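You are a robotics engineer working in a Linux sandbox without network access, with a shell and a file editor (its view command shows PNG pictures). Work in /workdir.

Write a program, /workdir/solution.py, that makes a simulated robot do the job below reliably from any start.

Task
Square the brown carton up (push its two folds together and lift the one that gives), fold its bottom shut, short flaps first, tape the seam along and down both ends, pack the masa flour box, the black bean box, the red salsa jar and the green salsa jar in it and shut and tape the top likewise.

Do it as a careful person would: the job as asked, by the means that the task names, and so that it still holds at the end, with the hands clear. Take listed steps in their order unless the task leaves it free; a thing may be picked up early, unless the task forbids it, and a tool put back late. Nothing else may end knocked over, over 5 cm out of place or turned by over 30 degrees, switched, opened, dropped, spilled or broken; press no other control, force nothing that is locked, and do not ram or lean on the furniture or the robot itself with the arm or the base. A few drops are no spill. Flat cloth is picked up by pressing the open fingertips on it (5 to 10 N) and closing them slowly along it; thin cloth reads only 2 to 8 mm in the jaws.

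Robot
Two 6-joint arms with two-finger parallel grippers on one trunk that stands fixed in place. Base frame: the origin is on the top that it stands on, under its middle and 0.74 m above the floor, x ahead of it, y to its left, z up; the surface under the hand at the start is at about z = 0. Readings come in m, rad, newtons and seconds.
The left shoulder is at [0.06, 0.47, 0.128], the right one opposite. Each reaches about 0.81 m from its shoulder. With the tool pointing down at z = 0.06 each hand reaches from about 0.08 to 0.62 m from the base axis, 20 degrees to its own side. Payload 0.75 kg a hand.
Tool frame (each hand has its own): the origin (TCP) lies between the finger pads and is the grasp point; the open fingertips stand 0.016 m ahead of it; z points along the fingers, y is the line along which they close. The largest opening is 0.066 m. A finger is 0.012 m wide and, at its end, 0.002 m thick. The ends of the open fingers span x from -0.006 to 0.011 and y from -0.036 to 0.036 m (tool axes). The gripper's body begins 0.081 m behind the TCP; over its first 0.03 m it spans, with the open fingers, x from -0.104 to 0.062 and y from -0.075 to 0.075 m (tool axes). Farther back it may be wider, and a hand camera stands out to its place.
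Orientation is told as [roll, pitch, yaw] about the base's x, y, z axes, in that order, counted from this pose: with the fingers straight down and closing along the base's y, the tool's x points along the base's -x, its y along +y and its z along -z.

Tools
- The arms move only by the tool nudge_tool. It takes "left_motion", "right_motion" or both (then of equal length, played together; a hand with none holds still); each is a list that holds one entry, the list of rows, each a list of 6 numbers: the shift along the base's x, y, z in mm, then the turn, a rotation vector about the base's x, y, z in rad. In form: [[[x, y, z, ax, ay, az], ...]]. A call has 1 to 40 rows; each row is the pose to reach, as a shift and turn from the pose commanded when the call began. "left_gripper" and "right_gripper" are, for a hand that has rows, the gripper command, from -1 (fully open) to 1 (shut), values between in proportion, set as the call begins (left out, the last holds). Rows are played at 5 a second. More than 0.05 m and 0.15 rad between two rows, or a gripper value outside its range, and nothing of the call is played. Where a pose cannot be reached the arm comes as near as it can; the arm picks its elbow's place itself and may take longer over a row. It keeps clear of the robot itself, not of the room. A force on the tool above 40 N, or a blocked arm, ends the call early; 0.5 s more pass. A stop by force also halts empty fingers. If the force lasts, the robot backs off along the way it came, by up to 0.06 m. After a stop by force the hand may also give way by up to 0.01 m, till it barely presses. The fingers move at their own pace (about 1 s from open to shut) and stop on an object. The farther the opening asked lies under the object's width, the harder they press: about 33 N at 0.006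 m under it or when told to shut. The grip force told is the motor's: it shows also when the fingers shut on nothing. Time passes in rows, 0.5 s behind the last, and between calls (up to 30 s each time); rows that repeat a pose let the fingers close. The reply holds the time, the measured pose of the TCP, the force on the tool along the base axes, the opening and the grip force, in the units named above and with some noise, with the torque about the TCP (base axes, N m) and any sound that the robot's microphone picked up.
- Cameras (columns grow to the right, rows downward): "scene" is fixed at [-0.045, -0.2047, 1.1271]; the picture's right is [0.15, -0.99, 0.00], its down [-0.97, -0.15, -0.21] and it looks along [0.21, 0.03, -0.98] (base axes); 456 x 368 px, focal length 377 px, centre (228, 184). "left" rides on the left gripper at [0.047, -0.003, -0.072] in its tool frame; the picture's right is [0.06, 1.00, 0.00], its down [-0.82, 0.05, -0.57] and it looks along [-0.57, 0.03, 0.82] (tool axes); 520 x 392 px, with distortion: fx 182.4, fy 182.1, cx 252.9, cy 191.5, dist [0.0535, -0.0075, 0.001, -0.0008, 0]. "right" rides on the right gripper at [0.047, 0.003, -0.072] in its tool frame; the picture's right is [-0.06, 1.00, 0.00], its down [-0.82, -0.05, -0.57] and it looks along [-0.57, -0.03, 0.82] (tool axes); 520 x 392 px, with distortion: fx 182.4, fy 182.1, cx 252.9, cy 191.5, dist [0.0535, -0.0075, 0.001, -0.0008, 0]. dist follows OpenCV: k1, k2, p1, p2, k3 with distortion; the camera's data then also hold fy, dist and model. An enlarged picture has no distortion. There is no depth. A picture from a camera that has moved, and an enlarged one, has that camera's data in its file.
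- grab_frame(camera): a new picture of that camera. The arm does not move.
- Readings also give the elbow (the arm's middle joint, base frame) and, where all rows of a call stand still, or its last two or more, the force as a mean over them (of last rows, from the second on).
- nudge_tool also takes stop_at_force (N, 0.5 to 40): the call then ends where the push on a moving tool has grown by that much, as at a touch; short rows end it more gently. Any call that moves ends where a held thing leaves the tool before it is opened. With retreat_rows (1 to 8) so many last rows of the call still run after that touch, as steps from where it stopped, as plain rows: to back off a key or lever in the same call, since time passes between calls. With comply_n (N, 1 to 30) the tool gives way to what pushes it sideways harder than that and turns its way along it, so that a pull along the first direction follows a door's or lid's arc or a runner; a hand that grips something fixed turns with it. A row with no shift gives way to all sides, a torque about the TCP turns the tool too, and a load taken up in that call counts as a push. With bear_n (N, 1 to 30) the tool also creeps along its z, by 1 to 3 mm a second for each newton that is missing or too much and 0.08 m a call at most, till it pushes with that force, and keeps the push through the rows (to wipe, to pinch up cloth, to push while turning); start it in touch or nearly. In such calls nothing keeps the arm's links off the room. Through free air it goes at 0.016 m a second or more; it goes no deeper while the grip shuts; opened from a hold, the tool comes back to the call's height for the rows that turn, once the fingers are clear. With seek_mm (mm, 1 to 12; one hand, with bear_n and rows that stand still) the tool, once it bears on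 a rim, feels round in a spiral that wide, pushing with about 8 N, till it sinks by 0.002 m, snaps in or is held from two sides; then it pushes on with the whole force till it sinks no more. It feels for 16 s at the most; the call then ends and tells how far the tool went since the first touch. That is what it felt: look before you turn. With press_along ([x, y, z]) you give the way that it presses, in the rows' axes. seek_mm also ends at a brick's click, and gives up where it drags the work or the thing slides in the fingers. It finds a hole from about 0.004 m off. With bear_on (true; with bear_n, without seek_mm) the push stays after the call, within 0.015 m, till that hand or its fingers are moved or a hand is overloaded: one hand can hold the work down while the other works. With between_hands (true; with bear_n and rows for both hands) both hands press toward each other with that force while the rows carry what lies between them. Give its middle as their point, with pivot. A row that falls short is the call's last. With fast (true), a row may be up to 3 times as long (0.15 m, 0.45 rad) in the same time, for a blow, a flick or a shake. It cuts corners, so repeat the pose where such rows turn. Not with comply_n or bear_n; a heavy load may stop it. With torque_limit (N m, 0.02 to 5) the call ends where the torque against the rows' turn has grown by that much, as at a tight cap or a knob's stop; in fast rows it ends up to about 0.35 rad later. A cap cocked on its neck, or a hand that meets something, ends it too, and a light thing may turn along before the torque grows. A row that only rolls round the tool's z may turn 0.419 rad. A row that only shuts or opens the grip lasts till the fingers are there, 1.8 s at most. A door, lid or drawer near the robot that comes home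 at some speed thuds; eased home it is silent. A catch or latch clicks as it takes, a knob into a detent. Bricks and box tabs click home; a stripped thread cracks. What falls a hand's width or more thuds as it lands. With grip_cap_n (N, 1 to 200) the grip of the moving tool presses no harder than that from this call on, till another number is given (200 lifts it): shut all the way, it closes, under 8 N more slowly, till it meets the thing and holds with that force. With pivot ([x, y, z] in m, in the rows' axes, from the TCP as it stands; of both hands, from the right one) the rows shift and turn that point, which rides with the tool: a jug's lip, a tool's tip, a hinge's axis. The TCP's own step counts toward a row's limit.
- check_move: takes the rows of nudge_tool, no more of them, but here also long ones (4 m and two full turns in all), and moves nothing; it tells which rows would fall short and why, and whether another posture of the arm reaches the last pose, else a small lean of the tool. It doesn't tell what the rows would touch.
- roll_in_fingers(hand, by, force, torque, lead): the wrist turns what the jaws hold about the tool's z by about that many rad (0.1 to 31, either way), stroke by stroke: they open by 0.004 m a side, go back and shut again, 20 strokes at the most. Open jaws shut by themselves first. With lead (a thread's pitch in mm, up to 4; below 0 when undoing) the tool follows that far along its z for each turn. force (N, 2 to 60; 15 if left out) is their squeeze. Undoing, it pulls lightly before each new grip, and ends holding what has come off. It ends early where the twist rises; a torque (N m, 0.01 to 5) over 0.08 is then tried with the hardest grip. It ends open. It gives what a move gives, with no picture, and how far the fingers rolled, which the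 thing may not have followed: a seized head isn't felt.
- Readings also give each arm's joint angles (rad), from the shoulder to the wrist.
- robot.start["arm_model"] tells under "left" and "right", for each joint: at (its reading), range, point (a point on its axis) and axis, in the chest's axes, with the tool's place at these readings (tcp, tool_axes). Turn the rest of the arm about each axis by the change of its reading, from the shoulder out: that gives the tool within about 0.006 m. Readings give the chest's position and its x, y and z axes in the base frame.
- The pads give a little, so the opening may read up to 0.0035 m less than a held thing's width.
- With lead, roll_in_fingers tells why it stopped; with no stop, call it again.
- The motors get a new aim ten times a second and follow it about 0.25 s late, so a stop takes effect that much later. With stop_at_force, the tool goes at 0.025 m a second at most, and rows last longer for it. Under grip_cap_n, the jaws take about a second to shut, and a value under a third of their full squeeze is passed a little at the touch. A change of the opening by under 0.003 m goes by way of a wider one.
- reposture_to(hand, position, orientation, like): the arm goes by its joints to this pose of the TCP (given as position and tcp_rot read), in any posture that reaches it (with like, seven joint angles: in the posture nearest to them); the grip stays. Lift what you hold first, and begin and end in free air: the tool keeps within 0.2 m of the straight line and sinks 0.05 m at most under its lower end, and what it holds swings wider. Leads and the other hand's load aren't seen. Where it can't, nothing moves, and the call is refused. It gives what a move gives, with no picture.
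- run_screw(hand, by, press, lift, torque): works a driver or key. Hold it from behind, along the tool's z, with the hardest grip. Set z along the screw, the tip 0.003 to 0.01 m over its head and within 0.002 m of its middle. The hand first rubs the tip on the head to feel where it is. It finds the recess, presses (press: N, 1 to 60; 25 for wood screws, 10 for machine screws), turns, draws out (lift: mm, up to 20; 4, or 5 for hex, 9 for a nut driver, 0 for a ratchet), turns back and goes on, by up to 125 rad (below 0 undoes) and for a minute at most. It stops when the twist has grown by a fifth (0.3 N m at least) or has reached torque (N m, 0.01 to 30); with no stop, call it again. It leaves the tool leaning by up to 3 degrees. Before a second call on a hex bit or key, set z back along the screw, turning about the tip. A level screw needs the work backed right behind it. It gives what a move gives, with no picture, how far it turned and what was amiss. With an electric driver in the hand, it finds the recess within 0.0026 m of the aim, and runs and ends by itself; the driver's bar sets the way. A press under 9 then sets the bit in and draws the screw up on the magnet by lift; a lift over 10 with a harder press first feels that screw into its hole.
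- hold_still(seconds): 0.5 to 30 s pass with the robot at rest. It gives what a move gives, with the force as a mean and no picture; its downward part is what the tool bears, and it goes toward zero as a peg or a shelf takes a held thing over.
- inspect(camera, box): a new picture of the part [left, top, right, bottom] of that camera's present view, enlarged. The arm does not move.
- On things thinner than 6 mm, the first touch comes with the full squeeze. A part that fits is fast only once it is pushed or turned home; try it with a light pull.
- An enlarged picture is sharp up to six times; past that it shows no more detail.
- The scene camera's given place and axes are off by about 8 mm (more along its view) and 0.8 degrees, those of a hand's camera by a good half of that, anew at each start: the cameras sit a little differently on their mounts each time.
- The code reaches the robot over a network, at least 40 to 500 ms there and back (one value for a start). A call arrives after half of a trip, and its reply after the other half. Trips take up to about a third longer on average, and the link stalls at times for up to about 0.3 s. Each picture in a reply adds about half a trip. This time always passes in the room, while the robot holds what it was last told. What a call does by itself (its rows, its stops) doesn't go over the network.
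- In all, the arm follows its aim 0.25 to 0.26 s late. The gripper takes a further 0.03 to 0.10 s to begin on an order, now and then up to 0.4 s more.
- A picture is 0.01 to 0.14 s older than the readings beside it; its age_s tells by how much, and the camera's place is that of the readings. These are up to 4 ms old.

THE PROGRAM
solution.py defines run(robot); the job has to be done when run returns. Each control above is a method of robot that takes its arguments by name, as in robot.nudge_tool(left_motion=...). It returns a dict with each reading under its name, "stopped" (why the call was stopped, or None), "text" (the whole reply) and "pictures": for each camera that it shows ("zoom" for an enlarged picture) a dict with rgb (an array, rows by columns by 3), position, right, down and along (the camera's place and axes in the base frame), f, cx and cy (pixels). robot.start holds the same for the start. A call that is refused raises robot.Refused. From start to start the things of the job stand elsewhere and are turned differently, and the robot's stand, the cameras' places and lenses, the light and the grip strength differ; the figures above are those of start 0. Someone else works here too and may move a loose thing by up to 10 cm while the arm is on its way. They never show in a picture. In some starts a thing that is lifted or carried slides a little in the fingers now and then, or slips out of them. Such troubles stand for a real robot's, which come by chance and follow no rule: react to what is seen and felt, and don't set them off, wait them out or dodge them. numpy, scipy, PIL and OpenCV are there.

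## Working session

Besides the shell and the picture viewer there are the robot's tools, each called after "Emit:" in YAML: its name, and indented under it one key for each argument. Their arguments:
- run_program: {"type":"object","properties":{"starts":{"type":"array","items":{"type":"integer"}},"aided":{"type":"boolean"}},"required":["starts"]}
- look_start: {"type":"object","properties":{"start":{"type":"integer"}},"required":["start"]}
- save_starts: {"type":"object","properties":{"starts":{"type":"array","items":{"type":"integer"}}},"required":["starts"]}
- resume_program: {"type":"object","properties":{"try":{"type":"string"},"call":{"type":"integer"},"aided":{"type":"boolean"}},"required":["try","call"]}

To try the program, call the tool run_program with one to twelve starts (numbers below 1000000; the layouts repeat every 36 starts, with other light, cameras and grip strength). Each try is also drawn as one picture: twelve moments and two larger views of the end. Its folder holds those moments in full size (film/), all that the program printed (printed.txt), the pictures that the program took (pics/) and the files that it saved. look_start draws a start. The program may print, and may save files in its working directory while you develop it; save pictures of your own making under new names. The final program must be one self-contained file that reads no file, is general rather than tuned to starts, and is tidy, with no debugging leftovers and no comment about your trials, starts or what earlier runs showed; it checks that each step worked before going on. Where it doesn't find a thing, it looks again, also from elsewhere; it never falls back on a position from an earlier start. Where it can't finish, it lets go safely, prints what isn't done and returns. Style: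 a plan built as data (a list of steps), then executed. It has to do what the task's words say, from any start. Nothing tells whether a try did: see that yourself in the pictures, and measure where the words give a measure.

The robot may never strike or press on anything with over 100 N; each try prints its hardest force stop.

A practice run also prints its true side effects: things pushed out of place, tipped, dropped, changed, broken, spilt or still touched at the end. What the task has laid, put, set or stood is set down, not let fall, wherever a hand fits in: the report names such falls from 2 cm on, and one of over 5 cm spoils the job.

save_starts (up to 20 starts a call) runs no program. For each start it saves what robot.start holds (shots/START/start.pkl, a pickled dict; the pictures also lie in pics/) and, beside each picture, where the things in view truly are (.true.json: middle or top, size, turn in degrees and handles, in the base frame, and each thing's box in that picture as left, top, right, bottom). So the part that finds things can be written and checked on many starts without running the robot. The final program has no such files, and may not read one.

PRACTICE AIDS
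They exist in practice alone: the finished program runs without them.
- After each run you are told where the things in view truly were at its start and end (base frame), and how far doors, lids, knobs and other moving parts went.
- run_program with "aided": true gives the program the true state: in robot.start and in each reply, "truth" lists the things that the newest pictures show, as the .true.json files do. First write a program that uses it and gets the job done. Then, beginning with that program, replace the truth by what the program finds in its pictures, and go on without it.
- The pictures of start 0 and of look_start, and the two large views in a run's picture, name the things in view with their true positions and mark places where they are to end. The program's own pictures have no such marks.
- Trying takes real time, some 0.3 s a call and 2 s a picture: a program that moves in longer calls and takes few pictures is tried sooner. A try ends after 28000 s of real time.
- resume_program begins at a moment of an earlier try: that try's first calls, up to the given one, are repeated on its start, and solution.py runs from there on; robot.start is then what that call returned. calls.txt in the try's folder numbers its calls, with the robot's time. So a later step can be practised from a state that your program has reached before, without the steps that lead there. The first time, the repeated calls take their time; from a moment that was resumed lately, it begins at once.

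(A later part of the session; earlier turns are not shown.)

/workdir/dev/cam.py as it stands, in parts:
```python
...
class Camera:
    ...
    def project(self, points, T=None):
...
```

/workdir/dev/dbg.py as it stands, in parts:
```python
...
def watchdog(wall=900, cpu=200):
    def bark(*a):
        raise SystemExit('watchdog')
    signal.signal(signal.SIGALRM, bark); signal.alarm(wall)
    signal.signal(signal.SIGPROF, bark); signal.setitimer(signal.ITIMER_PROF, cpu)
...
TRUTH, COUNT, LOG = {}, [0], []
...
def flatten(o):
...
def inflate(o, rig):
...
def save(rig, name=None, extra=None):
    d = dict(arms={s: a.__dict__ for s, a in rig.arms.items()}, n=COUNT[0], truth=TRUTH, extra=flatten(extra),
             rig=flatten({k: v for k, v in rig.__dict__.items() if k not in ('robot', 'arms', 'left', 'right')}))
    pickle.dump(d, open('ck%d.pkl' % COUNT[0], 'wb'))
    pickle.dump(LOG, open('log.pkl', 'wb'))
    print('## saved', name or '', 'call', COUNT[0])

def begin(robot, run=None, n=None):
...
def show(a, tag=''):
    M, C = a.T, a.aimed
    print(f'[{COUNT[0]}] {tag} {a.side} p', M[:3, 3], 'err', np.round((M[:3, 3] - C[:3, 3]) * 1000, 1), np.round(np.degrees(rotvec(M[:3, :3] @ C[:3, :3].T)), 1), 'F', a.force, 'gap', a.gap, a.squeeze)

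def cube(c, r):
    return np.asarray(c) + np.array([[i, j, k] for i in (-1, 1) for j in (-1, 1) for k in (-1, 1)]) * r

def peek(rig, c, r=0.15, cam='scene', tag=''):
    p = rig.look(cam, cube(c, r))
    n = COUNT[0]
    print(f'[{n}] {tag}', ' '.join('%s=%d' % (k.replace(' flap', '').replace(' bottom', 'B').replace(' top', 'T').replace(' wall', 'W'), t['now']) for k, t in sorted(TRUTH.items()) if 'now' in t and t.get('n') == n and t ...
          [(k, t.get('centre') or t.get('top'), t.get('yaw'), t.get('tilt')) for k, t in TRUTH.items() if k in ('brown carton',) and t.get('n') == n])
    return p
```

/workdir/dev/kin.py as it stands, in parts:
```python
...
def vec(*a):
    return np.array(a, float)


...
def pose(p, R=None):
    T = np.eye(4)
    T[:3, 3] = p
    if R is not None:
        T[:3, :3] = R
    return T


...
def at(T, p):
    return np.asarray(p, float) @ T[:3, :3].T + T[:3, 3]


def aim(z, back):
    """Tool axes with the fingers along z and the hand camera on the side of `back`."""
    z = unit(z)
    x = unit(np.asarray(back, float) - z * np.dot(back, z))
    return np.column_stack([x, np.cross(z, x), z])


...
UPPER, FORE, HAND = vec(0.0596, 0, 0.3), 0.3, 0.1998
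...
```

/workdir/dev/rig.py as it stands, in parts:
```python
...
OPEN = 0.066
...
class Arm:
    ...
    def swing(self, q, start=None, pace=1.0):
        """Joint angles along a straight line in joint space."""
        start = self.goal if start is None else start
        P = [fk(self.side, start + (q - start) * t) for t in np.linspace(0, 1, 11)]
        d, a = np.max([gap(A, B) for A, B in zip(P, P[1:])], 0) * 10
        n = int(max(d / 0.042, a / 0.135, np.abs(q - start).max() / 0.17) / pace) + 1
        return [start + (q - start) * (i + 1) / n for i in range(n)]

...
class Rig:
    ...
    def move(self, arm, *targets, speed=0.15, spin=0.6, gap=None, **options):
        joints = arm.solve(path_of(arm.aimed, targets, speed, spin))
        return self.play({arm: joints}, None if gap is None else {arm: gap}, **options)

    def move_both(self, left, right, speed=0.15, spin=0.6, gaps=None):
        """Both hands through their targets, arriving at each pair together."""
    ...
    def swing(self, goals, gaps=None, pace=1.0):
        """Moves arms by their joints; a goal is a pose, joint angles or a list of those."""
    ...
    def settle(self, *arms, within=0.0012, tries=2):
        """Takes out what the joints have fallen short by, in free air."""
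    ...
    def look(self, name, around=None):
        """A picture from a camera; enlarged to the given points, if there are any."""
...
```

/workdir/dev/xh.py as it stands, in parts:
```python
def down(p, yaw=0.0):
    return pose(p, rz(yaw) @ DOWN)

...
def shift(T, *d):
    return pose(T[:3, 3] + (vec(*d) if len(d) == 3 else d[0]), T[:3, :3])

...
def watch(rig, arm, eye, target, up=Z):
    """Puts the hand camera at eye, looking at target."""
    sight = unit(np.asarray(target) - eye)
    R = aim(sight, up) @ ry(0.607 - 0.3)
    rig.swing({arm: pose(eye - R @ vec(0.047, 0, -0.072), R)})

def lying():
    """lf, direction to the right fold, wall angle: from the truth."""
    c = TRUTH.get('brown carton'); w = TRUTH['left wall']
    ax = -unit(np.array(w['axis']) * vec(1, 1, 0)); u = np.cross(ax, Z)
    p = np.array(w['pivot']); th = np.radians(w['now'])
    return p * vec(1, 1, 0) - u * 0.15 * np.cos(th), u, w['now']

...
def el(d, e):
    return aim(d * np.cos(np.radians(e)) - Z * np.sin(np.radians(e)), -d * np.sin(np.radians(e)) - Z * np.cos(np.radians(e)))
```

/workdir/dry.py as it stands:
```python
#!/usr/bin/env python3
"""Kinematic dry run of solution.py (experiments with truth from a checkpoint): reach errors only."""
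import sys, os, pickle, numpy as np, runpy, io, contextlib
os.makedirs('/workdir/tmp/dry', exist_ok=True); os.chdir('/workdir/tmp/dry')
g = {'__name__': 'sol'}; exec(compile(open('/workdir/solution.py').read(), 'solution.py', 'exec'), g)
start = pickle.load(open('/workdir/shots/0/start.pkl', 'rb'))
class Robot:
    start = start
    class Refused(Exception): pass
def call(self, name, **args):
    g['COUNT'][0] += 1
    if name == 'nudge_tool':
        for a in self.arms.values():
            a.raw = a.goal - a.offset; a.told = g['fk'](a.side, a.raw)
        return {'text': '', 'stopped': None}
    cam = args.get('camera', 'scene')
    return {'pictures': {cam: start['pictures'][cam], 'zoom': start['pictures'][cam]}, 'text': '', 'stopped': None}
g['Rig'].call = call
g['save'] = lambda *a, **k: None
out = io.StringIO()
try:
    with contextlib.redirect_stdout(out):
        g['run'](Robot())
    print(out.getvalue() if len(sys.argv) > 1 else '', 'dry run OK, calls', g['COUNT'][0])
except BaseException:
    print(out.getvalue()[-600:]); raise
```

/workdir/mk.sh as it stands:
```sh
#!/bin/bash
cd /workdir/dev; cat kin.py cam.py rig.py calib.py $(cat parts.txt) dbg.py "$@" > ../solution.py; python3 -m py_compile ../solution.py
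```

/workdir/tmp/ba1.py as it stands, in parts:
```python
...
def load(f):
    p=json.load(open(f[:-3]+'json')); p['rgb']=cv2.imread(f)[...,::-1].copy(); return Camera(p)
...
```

Emit:
resume_program:
  try: "009_start0"
  call: 118
  aided: true

```text
start 0: the program ran to its end; ended at 273 s after 21 calls; force stops 0; side effects: none; picture: runs/021_start0/film.png
truly, at the start (base frame, m): masa flour box middle [0.235, 0.176, 0.038], turned 149.0 degrees; brown carton inside top [0.012, -0.191, 0.079], turned -89.0 degrees; black bean box middle [0.312, -0.132, 0.033], turned 86.0 degrees; red salsa jar middle [0.41, 0.084, 0.036], turned 130.0 degrees; green salsa jar middle [0.223, -0.033, 0.036], turned 179.0 degrees; red tape gun middle [0.328, -0.435, 0.029], turned -87.0 degrees; brown carton back top flap middle [0.147, -0.339, 0.011], turned to 0.0 degrees (shut 90.0, open 0.0); brown carton back wall middle [0.058, -0.34, 0.011], turned to 178.0 degrees (shut 90.0, open 0.0); brown carton front top flap middle [0.145, -0.189, 0.002], turned to 0.0 degrees (shut 90.0, open 0.0); brown carton left top flap middle [0.141, -0.159, 0.008], turned to 0.0 degrees (shut 90.0, open 0.0); brown carton back bottom flap middle [-0.031, -0.341, 0.011], turned to 0.0 degrees (shut 90.0, open 0.0); carton leaflet middle [0.603, -0.216, 0.133], turned -76.0 degrees; brown carton left wall middle [0.056, -0.16, 0.008], turned to 2.0 degrees (shut 90.0, open 0.0)
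truly, at the end (base frame, m): brown carton middle [0.253, 0.06, 0.002], turned -99.0 degrees; masa flour box middle [0.387, 0.669, 0.038], turned 178.0 degrees; brown carton inside top [0.209, 0.067, 0.079], turned -99.0 degrees; black bean box middle [0.423, 0.371, 0.033], turned -179.0 degrees; red salsa jar middle [0.423, 0.58, 0.036], turned -166.0 degrees; green salsa jar middle [0.437, 0.475, 0.036], turned -109.0 degrees; brown carton left wall middle [0.258, 0.09, 0.008], turned to 2.0 degrees (shut 90.0, open 0.0); brown carton right wall middle [0.225, -0.118, 0.004], turned to 2.0 degrees (shut 90.0, open 0.0); brown carton left bottom flap middle [0.174, 0.103, 0.008], turned to 0.0 degrees (shut 90.0, open 0.0); brown carton left top flap middle [0.341, 0.077, 0.008], turned to 0.2 degrees (shut 90.0, open 0.0); brown carton back wall middle [0.23, -0.088, 0.011], turned to 178.0 degrees (shut 90.0, open 0.0); brown carton right bottom flap middle [0.141, -0.104, 0.004], turned to -0.0 degrees (shut 90.0, open 0.0); brown carton right top flap middle [0.309, -0.131, 0.004], turned to 0.1 degrees (shut 90.0, open 0.0); brown carton front bottom flap middle [0.165, 0.074, 0.002], turned to 0.1 degrees (shut 90.0, open 0.0); brown carton back bottom flap middle [0.142, -0.074, 0.011], turned to 0.0 degrees (shut 90.0, open 0.0); brown carton back top flap middle [0.318, -0.101, 0.011], turned to -0.1 degrees (shut 90.0, open 0.0)
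truly, parts that move: brown carton back top flap turns from 90 (shut) to 0 (open) degrees: 0 at the start, -0.1 to 0 on the way, -0.1 at the end; brown carton back wall turns from 90 (shut) to 0 (open) degrees: 178 at the start, 178 to 178 on the way, 178 at the end; brown carton front top flap turns from 90 (shut) to 0 (open) degrees: 0 at the start, 0 to 0.1 on the way, 0.1 at the end; brown carton left top flap turns from 90 (shut) to 0 (open) degrees: 0 at the start, 0 to 0.2 on the way, 0.2 at the end; brown carton back bottom flap turns from 90 (shut) to 0 (open) degrees: 0 at the start, 0 to 0 on the way, 0 at the end; brown carton left wall turns from 90 (shut) to 0 (open) degrees: 2 at the start, 2 to 2 on the way, 2 at the end; brown carton left bottom flap turns from 90 (shut) to 0 (open) degrees: 0 at the start, 0 to 0 on the way, 0 at the end; brown carton right wall turns from 90 (shut) to 0 (open) degrees: 2 at the start, 2 to 2 on the way, 2 at the end
[119]  backW=178 frontB=0 frontT=0 leftT=0 leftW=2 rightT=0 rightW=2 [('brown carton', [0.252, 0.062, 0.002], -98.0, 0)]
[0.2685 0.1662 0.    ] [-0.1498 -0.9887  0.    ] 2.0
[123]  left p [0.2744 0.2028 0.0233] err [0.5 0.7 1.7] [-0.4 -0.1  0.3] F [1.2 1.4 4.6] gap 0.0655 0.1
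[123]  right p [ 0.2114 -0.2183  0.0203] err [ 1.  -0.7 -0.7] [ 0.  -0.2 -0.6] F [1.7 1.  2.3] gap 0.0659 0.1
[124]  left p [0.2703 0.1726 0.0226] err [1.1 1.2 1. ] [-0.2  0.   0.5] F [-4.4  3.9  2.8] gap 0.0655 0.2
[124]  right p [ 0.2143 -0.1945  0.0187] err [ 0.3 -1.7 -2.3] [-0.3  0.1 -0.2] F [-2.4 -6.7  0. ] gap 0.0659 0.1
[125]  right p [ 0.2144 -0.1917  0.0402] err [-0.  -1.1 -5. ] [-0.8  0.6 -0. ] F [ 0.  -1.3 -4.9] gap 0.0659 0.0
[126]  backT=0 backW=178 frontB=0 leftT=0 leftW=2 rightT=0 rightW=2 [('brown carton', [0.252, 0.062, 0.002], -99.0, 0)]
[127]  right p [ 0.2156 -0.1856  0.0658] err [ 0.3 -1.4 -3.8] [-0.8  0.4  0.2] F [ 1.2 -2.1 -4.3] gap 0.0659 0.2
[128]  backT=0 backW=178 frontB=0 frontT=0 leftT=0 leftW=2 rightT=0 rightW=2 [('brown carton', [0.253, 0.061, 0.002], -99.0, 0)]
[129]  right p [ 0.2185 -0.1684  0.0992] err [ 0.5 -1.4 -4. ] [-0.7  0.4 -0. ] F [ 1.1 -0.4 -4.1] gap 0.0659 0.0
[130]  backT=0 backW=178 frontB=0 frontT=0 leftT=0 leftW=2 rightT=0 rightW=2 [('brown carton', [0.253, 0.061, 0.002], -99.0, 0)]
[131]  right p [ 0.2256 -0.1224  0.1433] err [ 0.7 -1.2 -2.3] [-0.3  0.1 -0.1] F [-1.7 -8.2 -2.9] gap 0.0659 0.0
[132]  backT=0 backW=178 frontB=0 frontT=0 leftT=0 leftW=2 rightT=0 rightW=2 [('brown carton', [0.253, 0.061, 0.002], -99.0, 0)]
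[133]  right p [ 0.2379 -0.0416  0.1563] err [ 0.8 -1.2 -3.1] [-0.3  0.  -0.2] F [-2.6 -9.4 -2.8] gap 0.0659 0.0
[133]  left p [0.2711 0.1715 0.0229] err [1.9 0.1 1.3] [-0.4 -0.1  0.4] F [-1.2  2.4  1.8] gap 0.0655 0.0
[134]  backT=0 backW=178 frontB=0 frontT=0 leftT=0 leftW=2 rightW=2 [('brown carton', [0.253, 0.061, 0.002], -99.0, 0)]
## saved  call 134
[137]  backT=0 backW=178 frontB=0 leftT=0 leftW=2 rightT=0 rightW=2 [('brown carton', [0.253, 0.06, 0.002], -99.0, 0)]
[139]  backT=0 backW=178 frontB=0 leftT=0 leftW=2 rightT=0 rightW=2 [('brown carton', [0.253, 0.06, 0.002], -99.0, 0)]
(array([0.2685, 0.1642, 0.    ]), array([-0.1498, -0.9887,  0.    ]), 2.0)
## saved  call 139
```

```bash
cd /workdir; ./mont.py last right,left,zoom 4 400 1:; head -8 runs/021*/printed.txt
```

```text
/workdir/runs/021_start0 8
[119]  backW=178 frontB=0 frontT=0 leftT=0 leftW=2 rightT=0 rightW=2 [('brown carton', [0.252, 0.062, 0.002], -98.0, 0)]
[0.2685 0.1662 0.    ] [-0.1498 -0.9887  0.    ] 2.0
[123]  left p [0.2744 0.2028 0.0233] err [0.5 0.7 1.7] [-0.4 -0.1  0.3] F [1.2 1.4 4.6] gap 0.0655 0.1
[123]  right p [ 0.2114 -0.2183  0.0203] err [ 1.  -0.7 -0.7] [ 0.  -0.2 -0.6] F [1.7 1.  2.3] gap 0.0659 0.1
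[124]  left p [0.2703 0.1726 0.0226] err [1.1 1.2 1. ] [-0.2  0.   0.5] F [-4.4  3.9  2.8] gap 0.0655 0.2
[124]  right p [ 0.2143 -0.1945  0.0187] err [ 0.3 -1.7 -2.3] [-0.3  0.1 -0.2] F [-2.4 -6.7  0. ] gap 0.0659 0.1
[125]  right p [ 0.2144 -0.1917  0.0402] err [-0.  -1.1 -5. ] [-0.8  0.6 -0. ] F [ 0.  -1.3 -4.9] gap 0.0659 0.0
[126]  backT=0 backW=178 frontB=0 leftT=0 leftW=2 rightT=0 rightW=2 [('brown carton', [0.252, 0.062, 0.002], -99.0, 0)]
```

View /workdir/tmp/m.png

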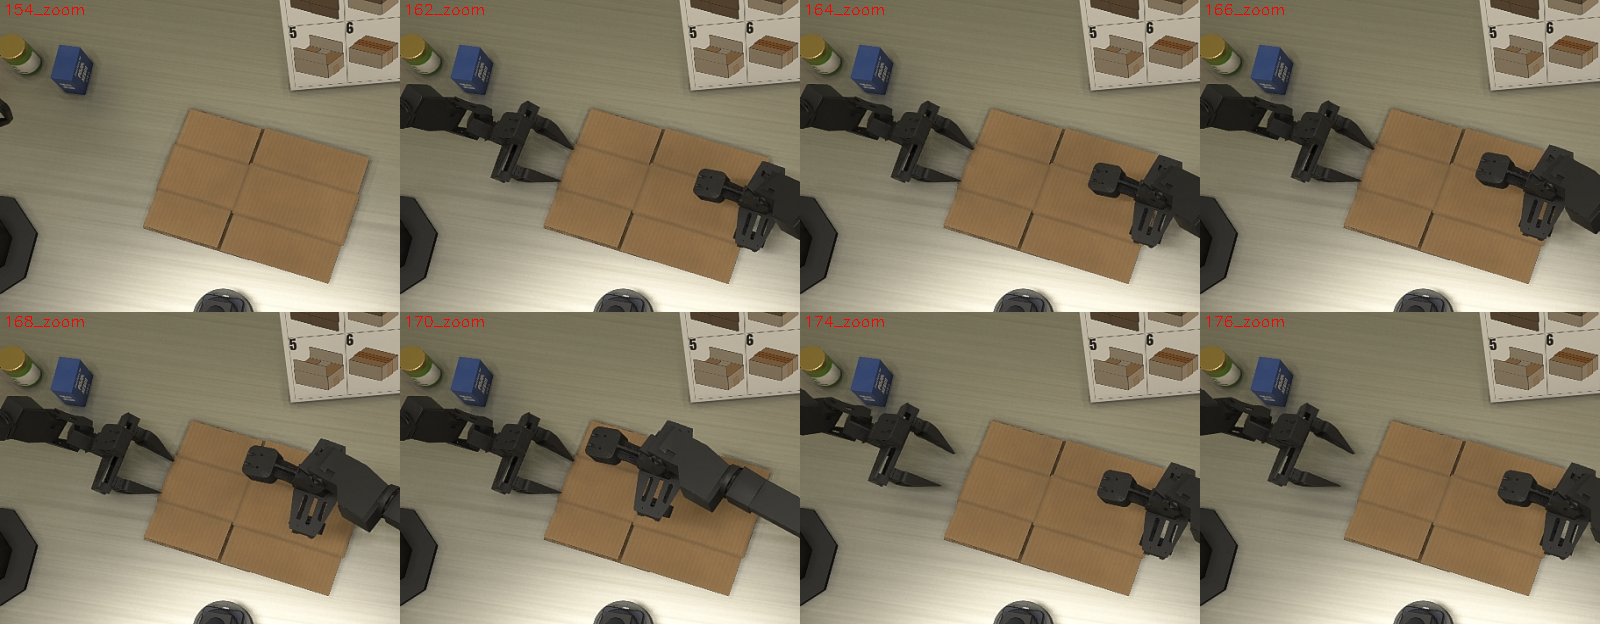

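```bash
cd /workdir/dev; cat > e10.py <<'EOF'
def run(robot):
    watchdog(600)
    rig, _ = begin(robot, 9, 118)
    L, R = rig.left, rig.right
    watch(rig, L, vec(0.28, 0.16, 0.20), vec(0.28, -0.2, 0.18), -Z); rig.settle(L)
    out = []
    for yaw, gap_ in ((0, OPEN), (np.pi / 2, OPEN), (np.pi / 2, 0.0), (0, 0.0)):
        rig.swing({R: down(vec(0.28, -0.16, 0.13), yaw)}, {R: gap_}); rig.settle(R)
        for c, r in ((vec(0.28, -0.16, 0.24), 0.12), (vec(0.28, -0.16, 0.15), 0.04)):
            cam = rig.look('left', cube(c, r)); out.append((flatten(cam), R.T, R.gap))
    pickle.dump(out, open('fing.pkl', 'wb'))
EOF
../mk.sh xh.py e10.py; ../dry.py 2>&1 | tail -3 | cut -c1-150
```

```text
 dry run OK, calls 131
```

Emit:
resume_program:
  try: "009_start0"
  call: 118

```text
start 0: the program ran to its end; ended at 267 s after 21 calls; force stops 0; side effects: none; picture: runs/022_start0/film.png
truly, at the start (base frame, m): masa flour box middle [0.235, 0.176, 0.038], turned 149.0 degrees; brown carton inside top [0.012, -0.191, 0.079], turned -89.0 degrees; black bean box middle [0.312, -0.132, 0.033], turned 86.0 degrees; red salsa jar middle [0.41, 0.084, 0.036], turned 130.0 degrees; green salsa jar middle [0.223, -0.033, 0.036], turned 179.0 degrees; red tape gun middle [0.328, -0.435, 0.029], turned -87.0 degrees; brown carton back top flap middle [0.147, -0.339, 0.011], turned to 0.0 degrees (shut 90.0, open 0.0); brown carton back wall middle [0.058, -0.34, 0.011], turned to 178.0 degrees (shut 90.0, open 0.0); brown carton front top flap middle [0.145, -0.189, 0.002], turned to 0.0 degrees (shut 90.0, open 0.0); brown carton left top flap middle [0.141, -0.159, 0.008], turned to 0.0 degrees (shut 90.0, open 0.0); brown carton back bottom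 flap middle [-0.031, -0.341, 0.011], turned to 0.0 degrees (shut 90.0, open 0.0); carton leaflet middle [0.603, -0.216, 0.133], turned -76.0 degrees; brown carton left wall middle [0.056, -0.16, 0.008], turned to 2.0 degrees (shut 90.0, open 0.0)
truly, at the end (base frame, m): brown carton middle [0.252, 0.062, 0.002], turned -98.0 degrees; masa flour box middle [0.387, 0.669, 0.038], turned 178.0 degrees; brown carton inside top [0.208, 0.069, 0.079], turned -98.0 degrees; black bean box middle [0.423, 0.371, 0.033], turned -179.0 degrees; red salsa jar middle [0.423, 0.58, 0.036], turned -166.0 degrees; green salsa jar middle [0.437, 0.475, 0.036], turned -109.0 degrees; brown carton back top flap middle [0.318, -0.099, 0.011], turned to -0.1 degrees (shut 90.0, open 0.0); brown carton back wall middle [0.23, -0.086, 0.011], turned to 178.0 degrees (shut 90.0, open 0.0); brown carton back bottom flap middle [0.142, -0.073, 0.011], turned to 0.0 degrees (shut 90.0, open 0.0); brown carton left wall middle [0.257, 0.092, 0.008], turned to 2.0 degrees (shut 90.0, open 0.0); brown carton left top flap middle [0.341, 0.079, 0.008], turned to 0.2 degrees (shut 90.0, open 0.0); brown carton front top flap middle [0.34, 0.049, 0.002], turned to 0.1 degrees (shut 90.0, open 0.0); brown carton left bottom flap middle [0.173, 0.104, 0.008], turned to 0.0 degrees (shut 90.0, open 0.0); brown carton front bottom flap middle [0.164, 0.075, 0.002], turned to 0.1 degrees (shut 90.0, open 0.0); red tape gun middle [0.334, -0.433, 0.029], turned -93.0 degrees; carton leaflet middle [0.603, -0.216, 0.133], turned -76.0 degrees
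truly, parts that move: brown carton back top flap turns from 90 (shut) to 0 (open) degrees: 0 at the start, -0.1 to 0 on the way, -0.1 at the end; brown carton back wall turns from 90 (shut) to 0 (open) degrees: 178 at the start, 178 to 178 on the way, 178 at the end; brown carton front top flap turns from 90 (shut) to 0 (open) degrees: 0 at the start, 0 to 0.1 on the way, 0.1 at the end; brown carton left top flap turns from 90 (shut) to 0 (open) degrees: 0 at the start, 0 to 0.2 on the way, 0.2 at the end; brown carton back bottom flap turns from 90 (shut) to 0 (open) degrees: 0 at the start, 0 to 0 on the way, 0 at the end; brown carton left wall turns from 90 (shut) to 0 (open) degrees: 2 at the start, 2 to 2 on the way, 2 at the end; brown carton left bottom flap turns from 90 (shut) to 0 (open) degrees: 0 at the start, 0 to 0 on the way, 0 at the end; brown carton right wall turns from 90 (shut) to 0 (open) degrees: 2 at the start, 2 to 2 on the way, 2 at the end
```

```bash
cd /workdir; cat > lib.py <<'EOF'
"""Offline access to the solution's parts."""
import os, signal
_src = ''.join(open('/workdir/dev/' + f).read() for f in ['kin.py', 'cam.py', 'rig.py', 'calib.py'] + open('/workdir/dev/parts.txt').read().split() + ['dbg.py', 'xh.py'])
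exec(compile(_src, 'lib_src', 'exec')); signal.alarm(0); signal.setitimer(signal.ITIMER_PROF, 0)
open('/workdir/tmp/lib_src', 'w').write(_src)
EOF
cat > tmp/f.py <<'EOF'
import sys; sys.path.insert(0,'/workdir')
from lib import *
out = pickle.load(open('/workdir/runs/022_start0/fing.pkl','rb'))
ims=[]
for i,(c,T,g) in enumerate(out[:6]):
    cam = inflate(c,None)
    side = i<2; big = i%2==0
    half, z0, z1, step = (0.125,-0.22,0.03,0.02) if big else (0.05,-0.07,0.03,0.01)
    n=520
    u,v=np.meshgrid(np.linspace(-half,half,n),np.linspace(z0,z1,n))
    P=np.stack([u,0*u+(0 if big else 0.033),v],-1) if side else np.stack([0*u,u,v],-1)
    px=cam.project(at(T,P)).astype(np.float32)
    im=cv2.remap(cam.rgb,px[...,0],px[...,1],cv2.INTER_CUBIC)
    im=(255*(im/255.)**0.6).astype(np.uint8)
    for k in np.arange(-0.3,0.3,step):
        x=int(round((k+half)/2/half*(n-1))); y=int(round((k-z0)/(z1-z0)*(n-1)))
        col=(255,0,0) if abs(k)<1e-6 else (0,200,200)
        if 0<=x<n: im[::3,x]=col; cv2.putText(im,'%d'%round(k*1000),(x+1,10),0,0.33,(255,255,0))
        if 0<=y<n: im[y,::3]=col; cv2.putText(im,'%d'%round(k*1000),(1,y-1),0,0.33,(255,255,0))
    ims.append(im[...,::-1])
cv2.imwrite('/workdir/tmp/m.png',np.vstack([np.hstack(ims[0::2]),np.hstack(ims[1::2])]))
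EOF
python3 tmp/f.py
```

```text
(no output)
```

View /workdir/tmp/m.png

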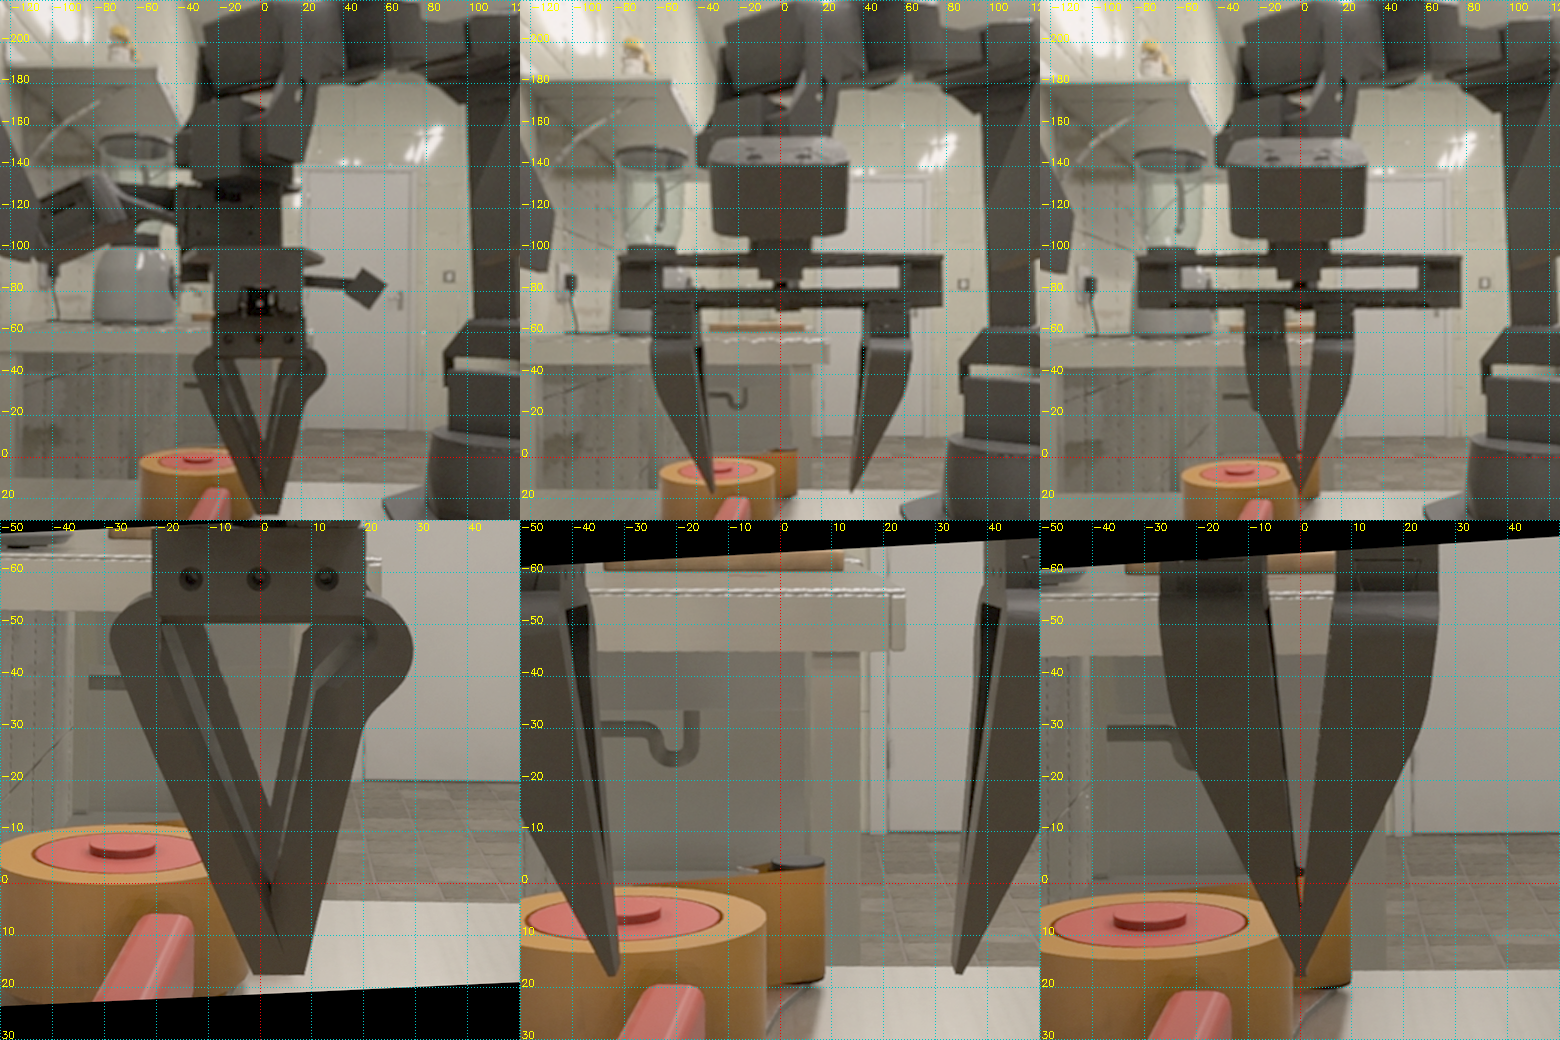

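```bash
cd /workdir/dev
cat >> xh.py <<'EOF'

def tips(p, R):
    return pose(p - R @ vec(0.0035, 0, 0.017), R)

def finger(p, R, d, gap=OPEN):
    """Hand pose with the tip of the finger on the side of d at p."""
    return pose(p - R @ vec(0.0035, np.sign(R[:, 1] @ d) * (gap / 2 + 0.001), 0.017), R)
EOF
cat > e9.py <<'EOF'
def run(robot):
    watchdog(600)
    rig, _ = begin(robot, 9, 118)
    L, R = rig.left, rig.right
    C = vec(0.25, 0.03, 0.06)
    peek(rig, C, 0.2)
    lf, w, th = lying(); print(lf, w, th)
    rf = lf + 0.36 * w; hinge = lf + 0.21 * w
    def arc(r, a):
        a = np.radians(a)
        return hinge + 0.002 * Z + r * (w * np.cos(a) + Z * np.sin(a)) + 0.002 * (w * np.sin(a) - Z * np.cos(a))
    RL, RR = el(w, 35), aim(-w * np.cos(np.radians(65)) - Z * np.sin(np.radians(65)), np.cross(w, Z))
    l = lambda p: tips(p, RL); r = lambda p: finger(p, RR, w)
    rig.swing({L: l(lf - 0.025 * w + 0.05 * Z), R: r(rf + 0.025 * w + 0.05 * Z)}); rig.settle(L, R)
    rig.move_both([l(lf - 0.02 * w + 0.007 * Z)], [r(rf + 0.02 * w + 0.004 * Z)]); rig.settle(L, R); show(L); show(R)
    rig.move_both([l(lf + 0.006 * w + 0.007 * Z)], [r(rf - 0.007 * w + 0.004 * Z)], speed=0.03); show(L); show(R)
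    for a in (10, 20, 35, 60):
        rig.move(R, r(arc(0.142, a)), speed=0.05); show(R)
        peek(rig, C, 0.2)
    rig.move(R, r(arc(0.14, 70)), r(arc(0.138, 80)), r(arc(0.128, 93)), r(arc(0.118, 105)), speed=0.05); show(R); show(L)
    peek(rig, C, 0.2)
    save(rig)
    rig.move(L, shift(L.aimed, -0.12 * w + 0.01 * Z))
    peek(rig, C, 0.2)
    def press(a): return r(arc(0.15 - 0.031 / np.sin(np.radians(a)), a))
    rig.move(R, press(115), press(125), speed=0.05); show(R)
    peek(rig, C, 0.2)
    rig.move(R, press(115), press(105), r(arc(0.14, 90)), r(arc(0.17, 70)), r(arc(0.19, 50)), speed=0.08)
    peek(rig, C, 0.2)
    rig.call('hold_still', seconds=5)
    peek(rig, C, 0.2)
    print(lying())
    save(rig)
EOF
../mk.sh xh.py e9.py; ../dry.py 2>&1 | tail -3 | cut -c1-150
```

```text
 dry run OK, calls 140
```

Emit:
resume_program:
  try: "009_start0"
  call: 118
  aided: true

```text
start 0: the program ran to its end; ended at 281 s after 26 calls; force stops 1, the hardest at 40 N; side effects: none; picture: runs/023_start0/film.png
truly, at the start (base frame, m): masa flour box middle [0.235, 0.176, 0.038], turned 149.0 degrees; brown carton inside top [0.012, -0.191, 0.079], turned -89.0 degrees; black bean box middle [0.312, -0.132, 0.033], turned 86.0 degrees; red salsa jar middle [0.41, 0.084, 0.036], turned 130.0 degrees; green salsa jar middle [0.223, -0.033, 0.036], turned 179.0 degrees; red tape gun middle [0.328, -0.435, 0.029], turned -87.0 degrees; brown carton back top flap middle [0.147, -0.339, 0.011], turned to 0.0 degrees (shut 90.0, open 0.0); brown carton back wall middle [0.058, -0.34, 0.011], turned to 178.0 degrees (shut 90.0, open 0.0); brown carton front top flap middle [0.145, -0.189, 0.002], turned to 0.0 degrees (shut 90.0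, open 0.0); brown carton left top flap middle [0.141, -0.159, 0.008], turned to 0.0 degrees (shut 90.0, open 0.0); brown carton back bottom flap middle [-0.031, -0.341, 0.011], turned to 0.0 degrees (shut 90.0, open 0.0); carton leaflet middle [0.603, -0.216, 0.133], turned -76.0 degrees; brown carton left wall middle [0.056, -0.16, 0.008], turned to 2.0 degrees (shut 90.0, open 0.0)
truly, at the end (base frame, m): brown carton middle [0.265, 0.068, 0.002], turned -97.0 degrees; masa flour box middle [0.387, 0.669, 0.038], turned 178.0 degrees; brown carton inside top [0.221, 0.073, 0.079], turned -97.0 degrees; black bean box middle [0.423, 0.371, 0.033], turned -179.0 degrees; red salsa jar middle [0.423, 0.58, 0.036], turned -166.0 degrees; green salsa jar middle [0.437, 0.475, 0.036], turned -109.0 degrees; brown carton back wall middle [0.247, -0.081, 0.011], turned to 178.0 degrees (shut 90.0, open 0.0); brown carton back bottom flap middle [0.159, -0.07, 0.011], turned to 0.3 degrees (shut 90.0, open 0.0); brown carton back top flap middle [0.335, -0.091, 0.011], turned to 0.2 degrees (shut 90.0, open 0.0); brown carton left wall middle [0.268, 0.098, 0.008], turned to 2.0 degrees (shut 90.0, open 0.0); brown carton left bottom flap middle [0.184, 0.108, 0.008], turned to 0.1 degrees (shut 90.0, open 0.0); brown carton left top flap middle [0.353, 0.088, 0.008], turned to 0.1 degrees (shut 90.0, open 0.0); brown carton front bottom flap middle [0.177, 0.079, 0.002], turned to 0.1 degrees (shut 90.0, open 0.0); brown carton front top flap middle [0.353, 0.057, 0.002], turned to 0.1 degrees (shut 90.0, open 0.0); red tape gun middle [0.334, -0.433, 0.029], turned -93.0 degrees; carton leaflet middle [0.603, -0.216, 0.133], turned -76.0 degrees
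truly, parts that move: brown carton back top flap turns from 90 (shut) to 0 (open) degrees: 0 at the start, -0.1 to 0.2 on the way, 0.2 at the end; brown carton back wall turns from 90 (shut) to 0 (open) degrees: 178 at the start, 178 to 178 on the way, 178 at the end; brown carton front top flap turns from 90 (shut) to 0 (open) degrees: 0 at the start, 0 to 0.1 on the way, 0.1 at the end; brown carton left top flap turns from 90 (shut) to 0 (open) degrees: 0 at the start, 0 to 0.2 on the way, 0.1 at the end; brown carton back bottom flap turns from 90 (shut) to 0 (open) degrees: 0 at the start, 0 to 0.3 on the way, 0.3 at the end; brown carton left wall turns from 90 (shut) to 0 (open) degrees: 2 at the start, 2 to 2 on the way, 2 at the end; brown carton left bottom flap turns from 90 (shut) to 0 (open) degrees: 0 at the start, 0 to 0.1 on the way, 0.1 at the end; brown carton right wall turns from 90 (shut) to 0 (open) degrees: 2 at the start, 2 to 2 on the way, 2 at the end
9 0.1
[126]  left p [0.2724 0.1768 0.02  ] err [3.  4.7 0.4] [0.1 0.1 0.3] F [-2.2 10.4  8. ] gap 0.066 1.0
[126]  right p [ 0.2236 -0.1636  0.0343] err [ 1.  -3.6  0.5] [-0.2 -0.3 -0.1] F [ -3.5 -12.2   3.7] gap 0.0659 0.2
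[127]  right p [ 0.2245 -0.1635  0.048 ] err [ 1.5 -6.3 -6.5] [-1.4  0.2 -0.2] F [-0.1 -7.6 -6.2] gap 0.0659 0.2
[128]  backT=0 backW=178 frontT=0 leftT=0 leftW=2 rightT=0 rightW=2 [('brown carton', [0.254, 0.063, 0.006], -99.0, 2)]
[129]  right p [ 0.2263 -0.1617  0.0691] err [  2.4 -10.5  -9.4] [-2.1  0.4 -0.1] F [  0.1 -11.7  -5.8] gap 0.0659 0.3
[130]  backT=0 backW=178 frontT=0 leftT=0 leftW=2 rightT=0 rightW=2 [('brown carton', [0.254, 0.063, 0.012], -98.0, 6)]
[131]  right p [ 0.2343 -0.1547  0.0987] err [  7.9 -20.  -12.9] [-3.5  0.3 -0.7] F [ -2.2 -23.4  -2.9] gap 0.066 0.3
[132]  backT=0 backW=178 frontT=0 leftT=0 leftW=2 rightT=0 rightW=2 [('brown carton', [0.258, 0.067, 0.021], -98.0, 11)]
   !! 133 ['stopped in row 5 (right hand): the force on the tool passed its limit at 40 N (the readings are from after the stop); the commanded pose is now the measured one']
[133]  right p [ 0.2442 -0.1472  0.1145] err [-0.4 -0.3 -0.5] [-0.1  0.1  0. ] F [0.7 2.  2.5] gap 0.0659 0.0
[134]  backT=0 backW=178 frontT=0 leftW=2 rightT=0 rightW=2 [('brown carton', [0.265, 0.072, 0.026], -97.0, 13)]
[135]  right p [0.2475 0.0085 0.1441] err [-0.7 -1.2 -2.2] [-0.5 -0.4 -0.1] F [-1.9 -8.9 -1.6] gap 0.0659 0.2
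[135]  left p [0.2805 0.1829 0.0198] err [11.1 10.8  0.2] [0.2 0.2 1.9] F [ 1.   0.3 -0.1] gap 0.0652 0.0
[136]  backB=0 backT=0 backW=178 frontB=0 frontT=0 leftB=0 leftT=0 leftW=2 rightB=0 rightW=2 [('brown carton', [0.265, 0.068, 0.002], -97.0, 0)]
## saved  call 136
[138]  backB=0 backT=0 backW=178 frontB=0 frontT=0 leftB=0 leftT=0 leftW=2 rightB=0 rightW=2 [('brown carton', [0.265, 0.068, 0.002], -97.0, 0)]
[139]  right p [0.2534 0.0407 0.1216] err [-0.  -2.8 -3.2] [-0.3 -0.1 -0.2] F [ -2.5 -10.   -1.3] gap 0.0659 0.1
[140]  backB=0 backT=0 backW=178 frontB=0 frontT=0 leftB=0 leftT=0 leftW=2 rightB=0 rightW=2 [('brown carton', [0.265, 0.068, 0.002], -97.0, 0)]
[142]  backB=0 backT=0 backW=178 frontB=0 leftB=0 leftT=0 leftW=2 rightB=0 rightT=0 rightW=2 [('brown carton', [0.265, 0.068, 0.002], -97.0, 0)]
[144]  backB=0 backT=0 backW=178 frontB=0 leftB=0 leftT=0 leftW=2 rightB=0 rightT=0 rightW=2 [('brown carton', [0.265, 0.068, 0.002], -97.0, 0)]
(array([0.277 , 0.1718, 0.    ]), array([-0.1203, -0.9927,  0.    ]), 2.0)
## saved  call 144
```

```bash
cd /workdir; ./mont.py last right,left,zoom 5 320 1:; head -8 runs/023*/printed.txt
```

```text
/workdir/runs/023_start0 10
[119]  backW=178 frontB=0 frontT=0 leftT=0 leftW=2 rightT=0 rightW=2 [('brown carton', [0.252, 0.062, 0.002], -98.0, 0)]
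[0.2685 0.1662 0.    ] [-0.1498 -0.9887  0.    ] 2.0
[125]  left p [0.2731 0.1985 0.0197] err [-0.1  0.7  0.1] [-0.1  0.   0.3] F [1.1 1.3 3.7] gap 0.0655 0.1
[125]  right p [ 0.2186 -0.186   0.0337] err [ 0.1  0.6 -0.1] [-0.   0.   0.1] F [-0.5 -0.6 -4.1] gap 0.0659 0.1
[126]  left p [0.2724 0.1768 0.02  ] err [3.  4.7 0.4] [0.1 0.1 0.3] F [-2.2 10.4  8. ] gap 0.066 1.0
[126]  right p [ 0.2236 -0.1636  0.0343] err [ 1.  -3.6  0.5] [-0.2 -0.3 -0.1] F [ -3.5 -12.2   3.7] gap 0.0659 0.2
[127]  right p [ 0.2245 -0.1635  0.048 ] err [ 1.5 -6.3 -6.5] [-1.4  0.2 -0.2] F [-0.1 -7.6 -6.2] gap 0.0659 0.2
[128]  backT=0 backW=178 frontT=0 leftT=0 leftW=2 rightT=0 rightW=2 [('brown carton', [0.254, 0.063, 0.006], -99.0, 2)]
```

View /workdir/tmp/m.png

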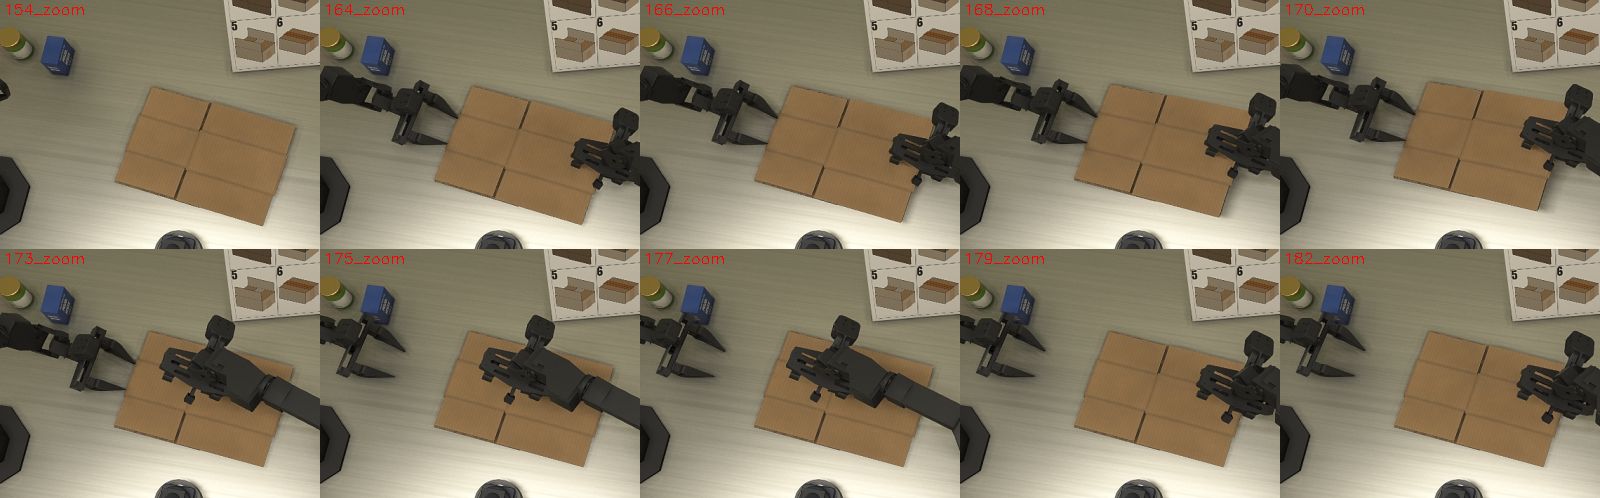

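```bash
cd /workdir/dev; cat > e9.py <<'EOF'
def run(robot):
    watchdog(600)
    rig, _ = begin(robot, 9, 118)
    L, R = rig.left, rig.right
    C = vec(0.25, 0.03, 0.06)
    peek(rig, C, 0.2)
    lf, w, th = lying(); print(lf, w, th)
    rf = lf + 0.36 * w; hinge = lf + 0.21 * w
    def arc(r, a):
        a = np.radians(a)
        return hinge + 0.0037 * Z + r * (w * np.cos(a) + Z * np.sin(a))
    def edge(d, e): return aim(d * np.cos(np.radians(e)) - Z * np.sin(np.radians(e)), np.cross(w, Z))
    RL, RR = edge(w, 45), edge(-w, 60)
    l = lambda p: finger(p, RL, -w, 0.012); r = lambda p: finger(p, RR, w)
    rig.swing({L: l(lf - 0.025 * w + 0.05 * Z), R: r(rf + 0.025 * w + 0.05 * Z)}, {L: 0.012}); rig.settle(L, R)
    rig.move_both([l(lf - 0.012 * w + 0.003 * Z)], [r(rf + 0.012 * w + 0.009 * Z)]); rig.settle(L, R, within=0.0007); show(L); show(R)
    rig.move_both([l(lf + 0.004 * w + 0.003 * Z)], [r(rf - 0.005 * w + 0.009 * Z)], speed=0.03); show(L); show(R)
    rig.look('left', cube(lf, 0.015)); rig.look('right', cube(rf, 0.015))
    for a in (8, 14, 20, 26, 35):
        rig.move(R, r(arc(0.145, a)), speed=0.05); show(R)
        peek(rig, C, 0.2)
    if TRUTH['left wall']['now'] < 10 and 'dry' not in os.getcwd(): return
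    rig.move(R, r(arc(0.145, 45)), r(arc(0.143, 60)), r(arc(0.14, 70)), r(arc(0.134, 80)), r(arc(0.12, 88)), r(arc(0.113, 93)), speed=0.05); show(R); show(L)
    peek(rig, C, 0.2)
    save(rig)
    rig.move(L, shift(L.aimed, -0.12 * w + 0.01 * Z))
    peek(rig, C, 0.2)
    def press(a): return r(arc(0.15 - 0.036 / np.sin(np.radians(a)), a) + 0.003 * w)
    rig.move(R, press(105), press(115), press(125), speed=0.05); show(R)
    peek(rig, C, 0.2)
    rig.move(R, press(115), press(105), r(arc(0.14, 90)), r(arc(0.17, 70)), r(arc(0.19, 50)), speed=0.08)
    peek(rig, C, 0.2)
    rig.call('hold_still', seconds=5)
    peek(rig, C, 0.2)
    print(lying())
    save(rig)
EOF
../mk.sh xh.py e9.py; ../dry.py 2>&1 | tail -3 | cut -c1-150
```

```text
 dry run OK, calls 144
```

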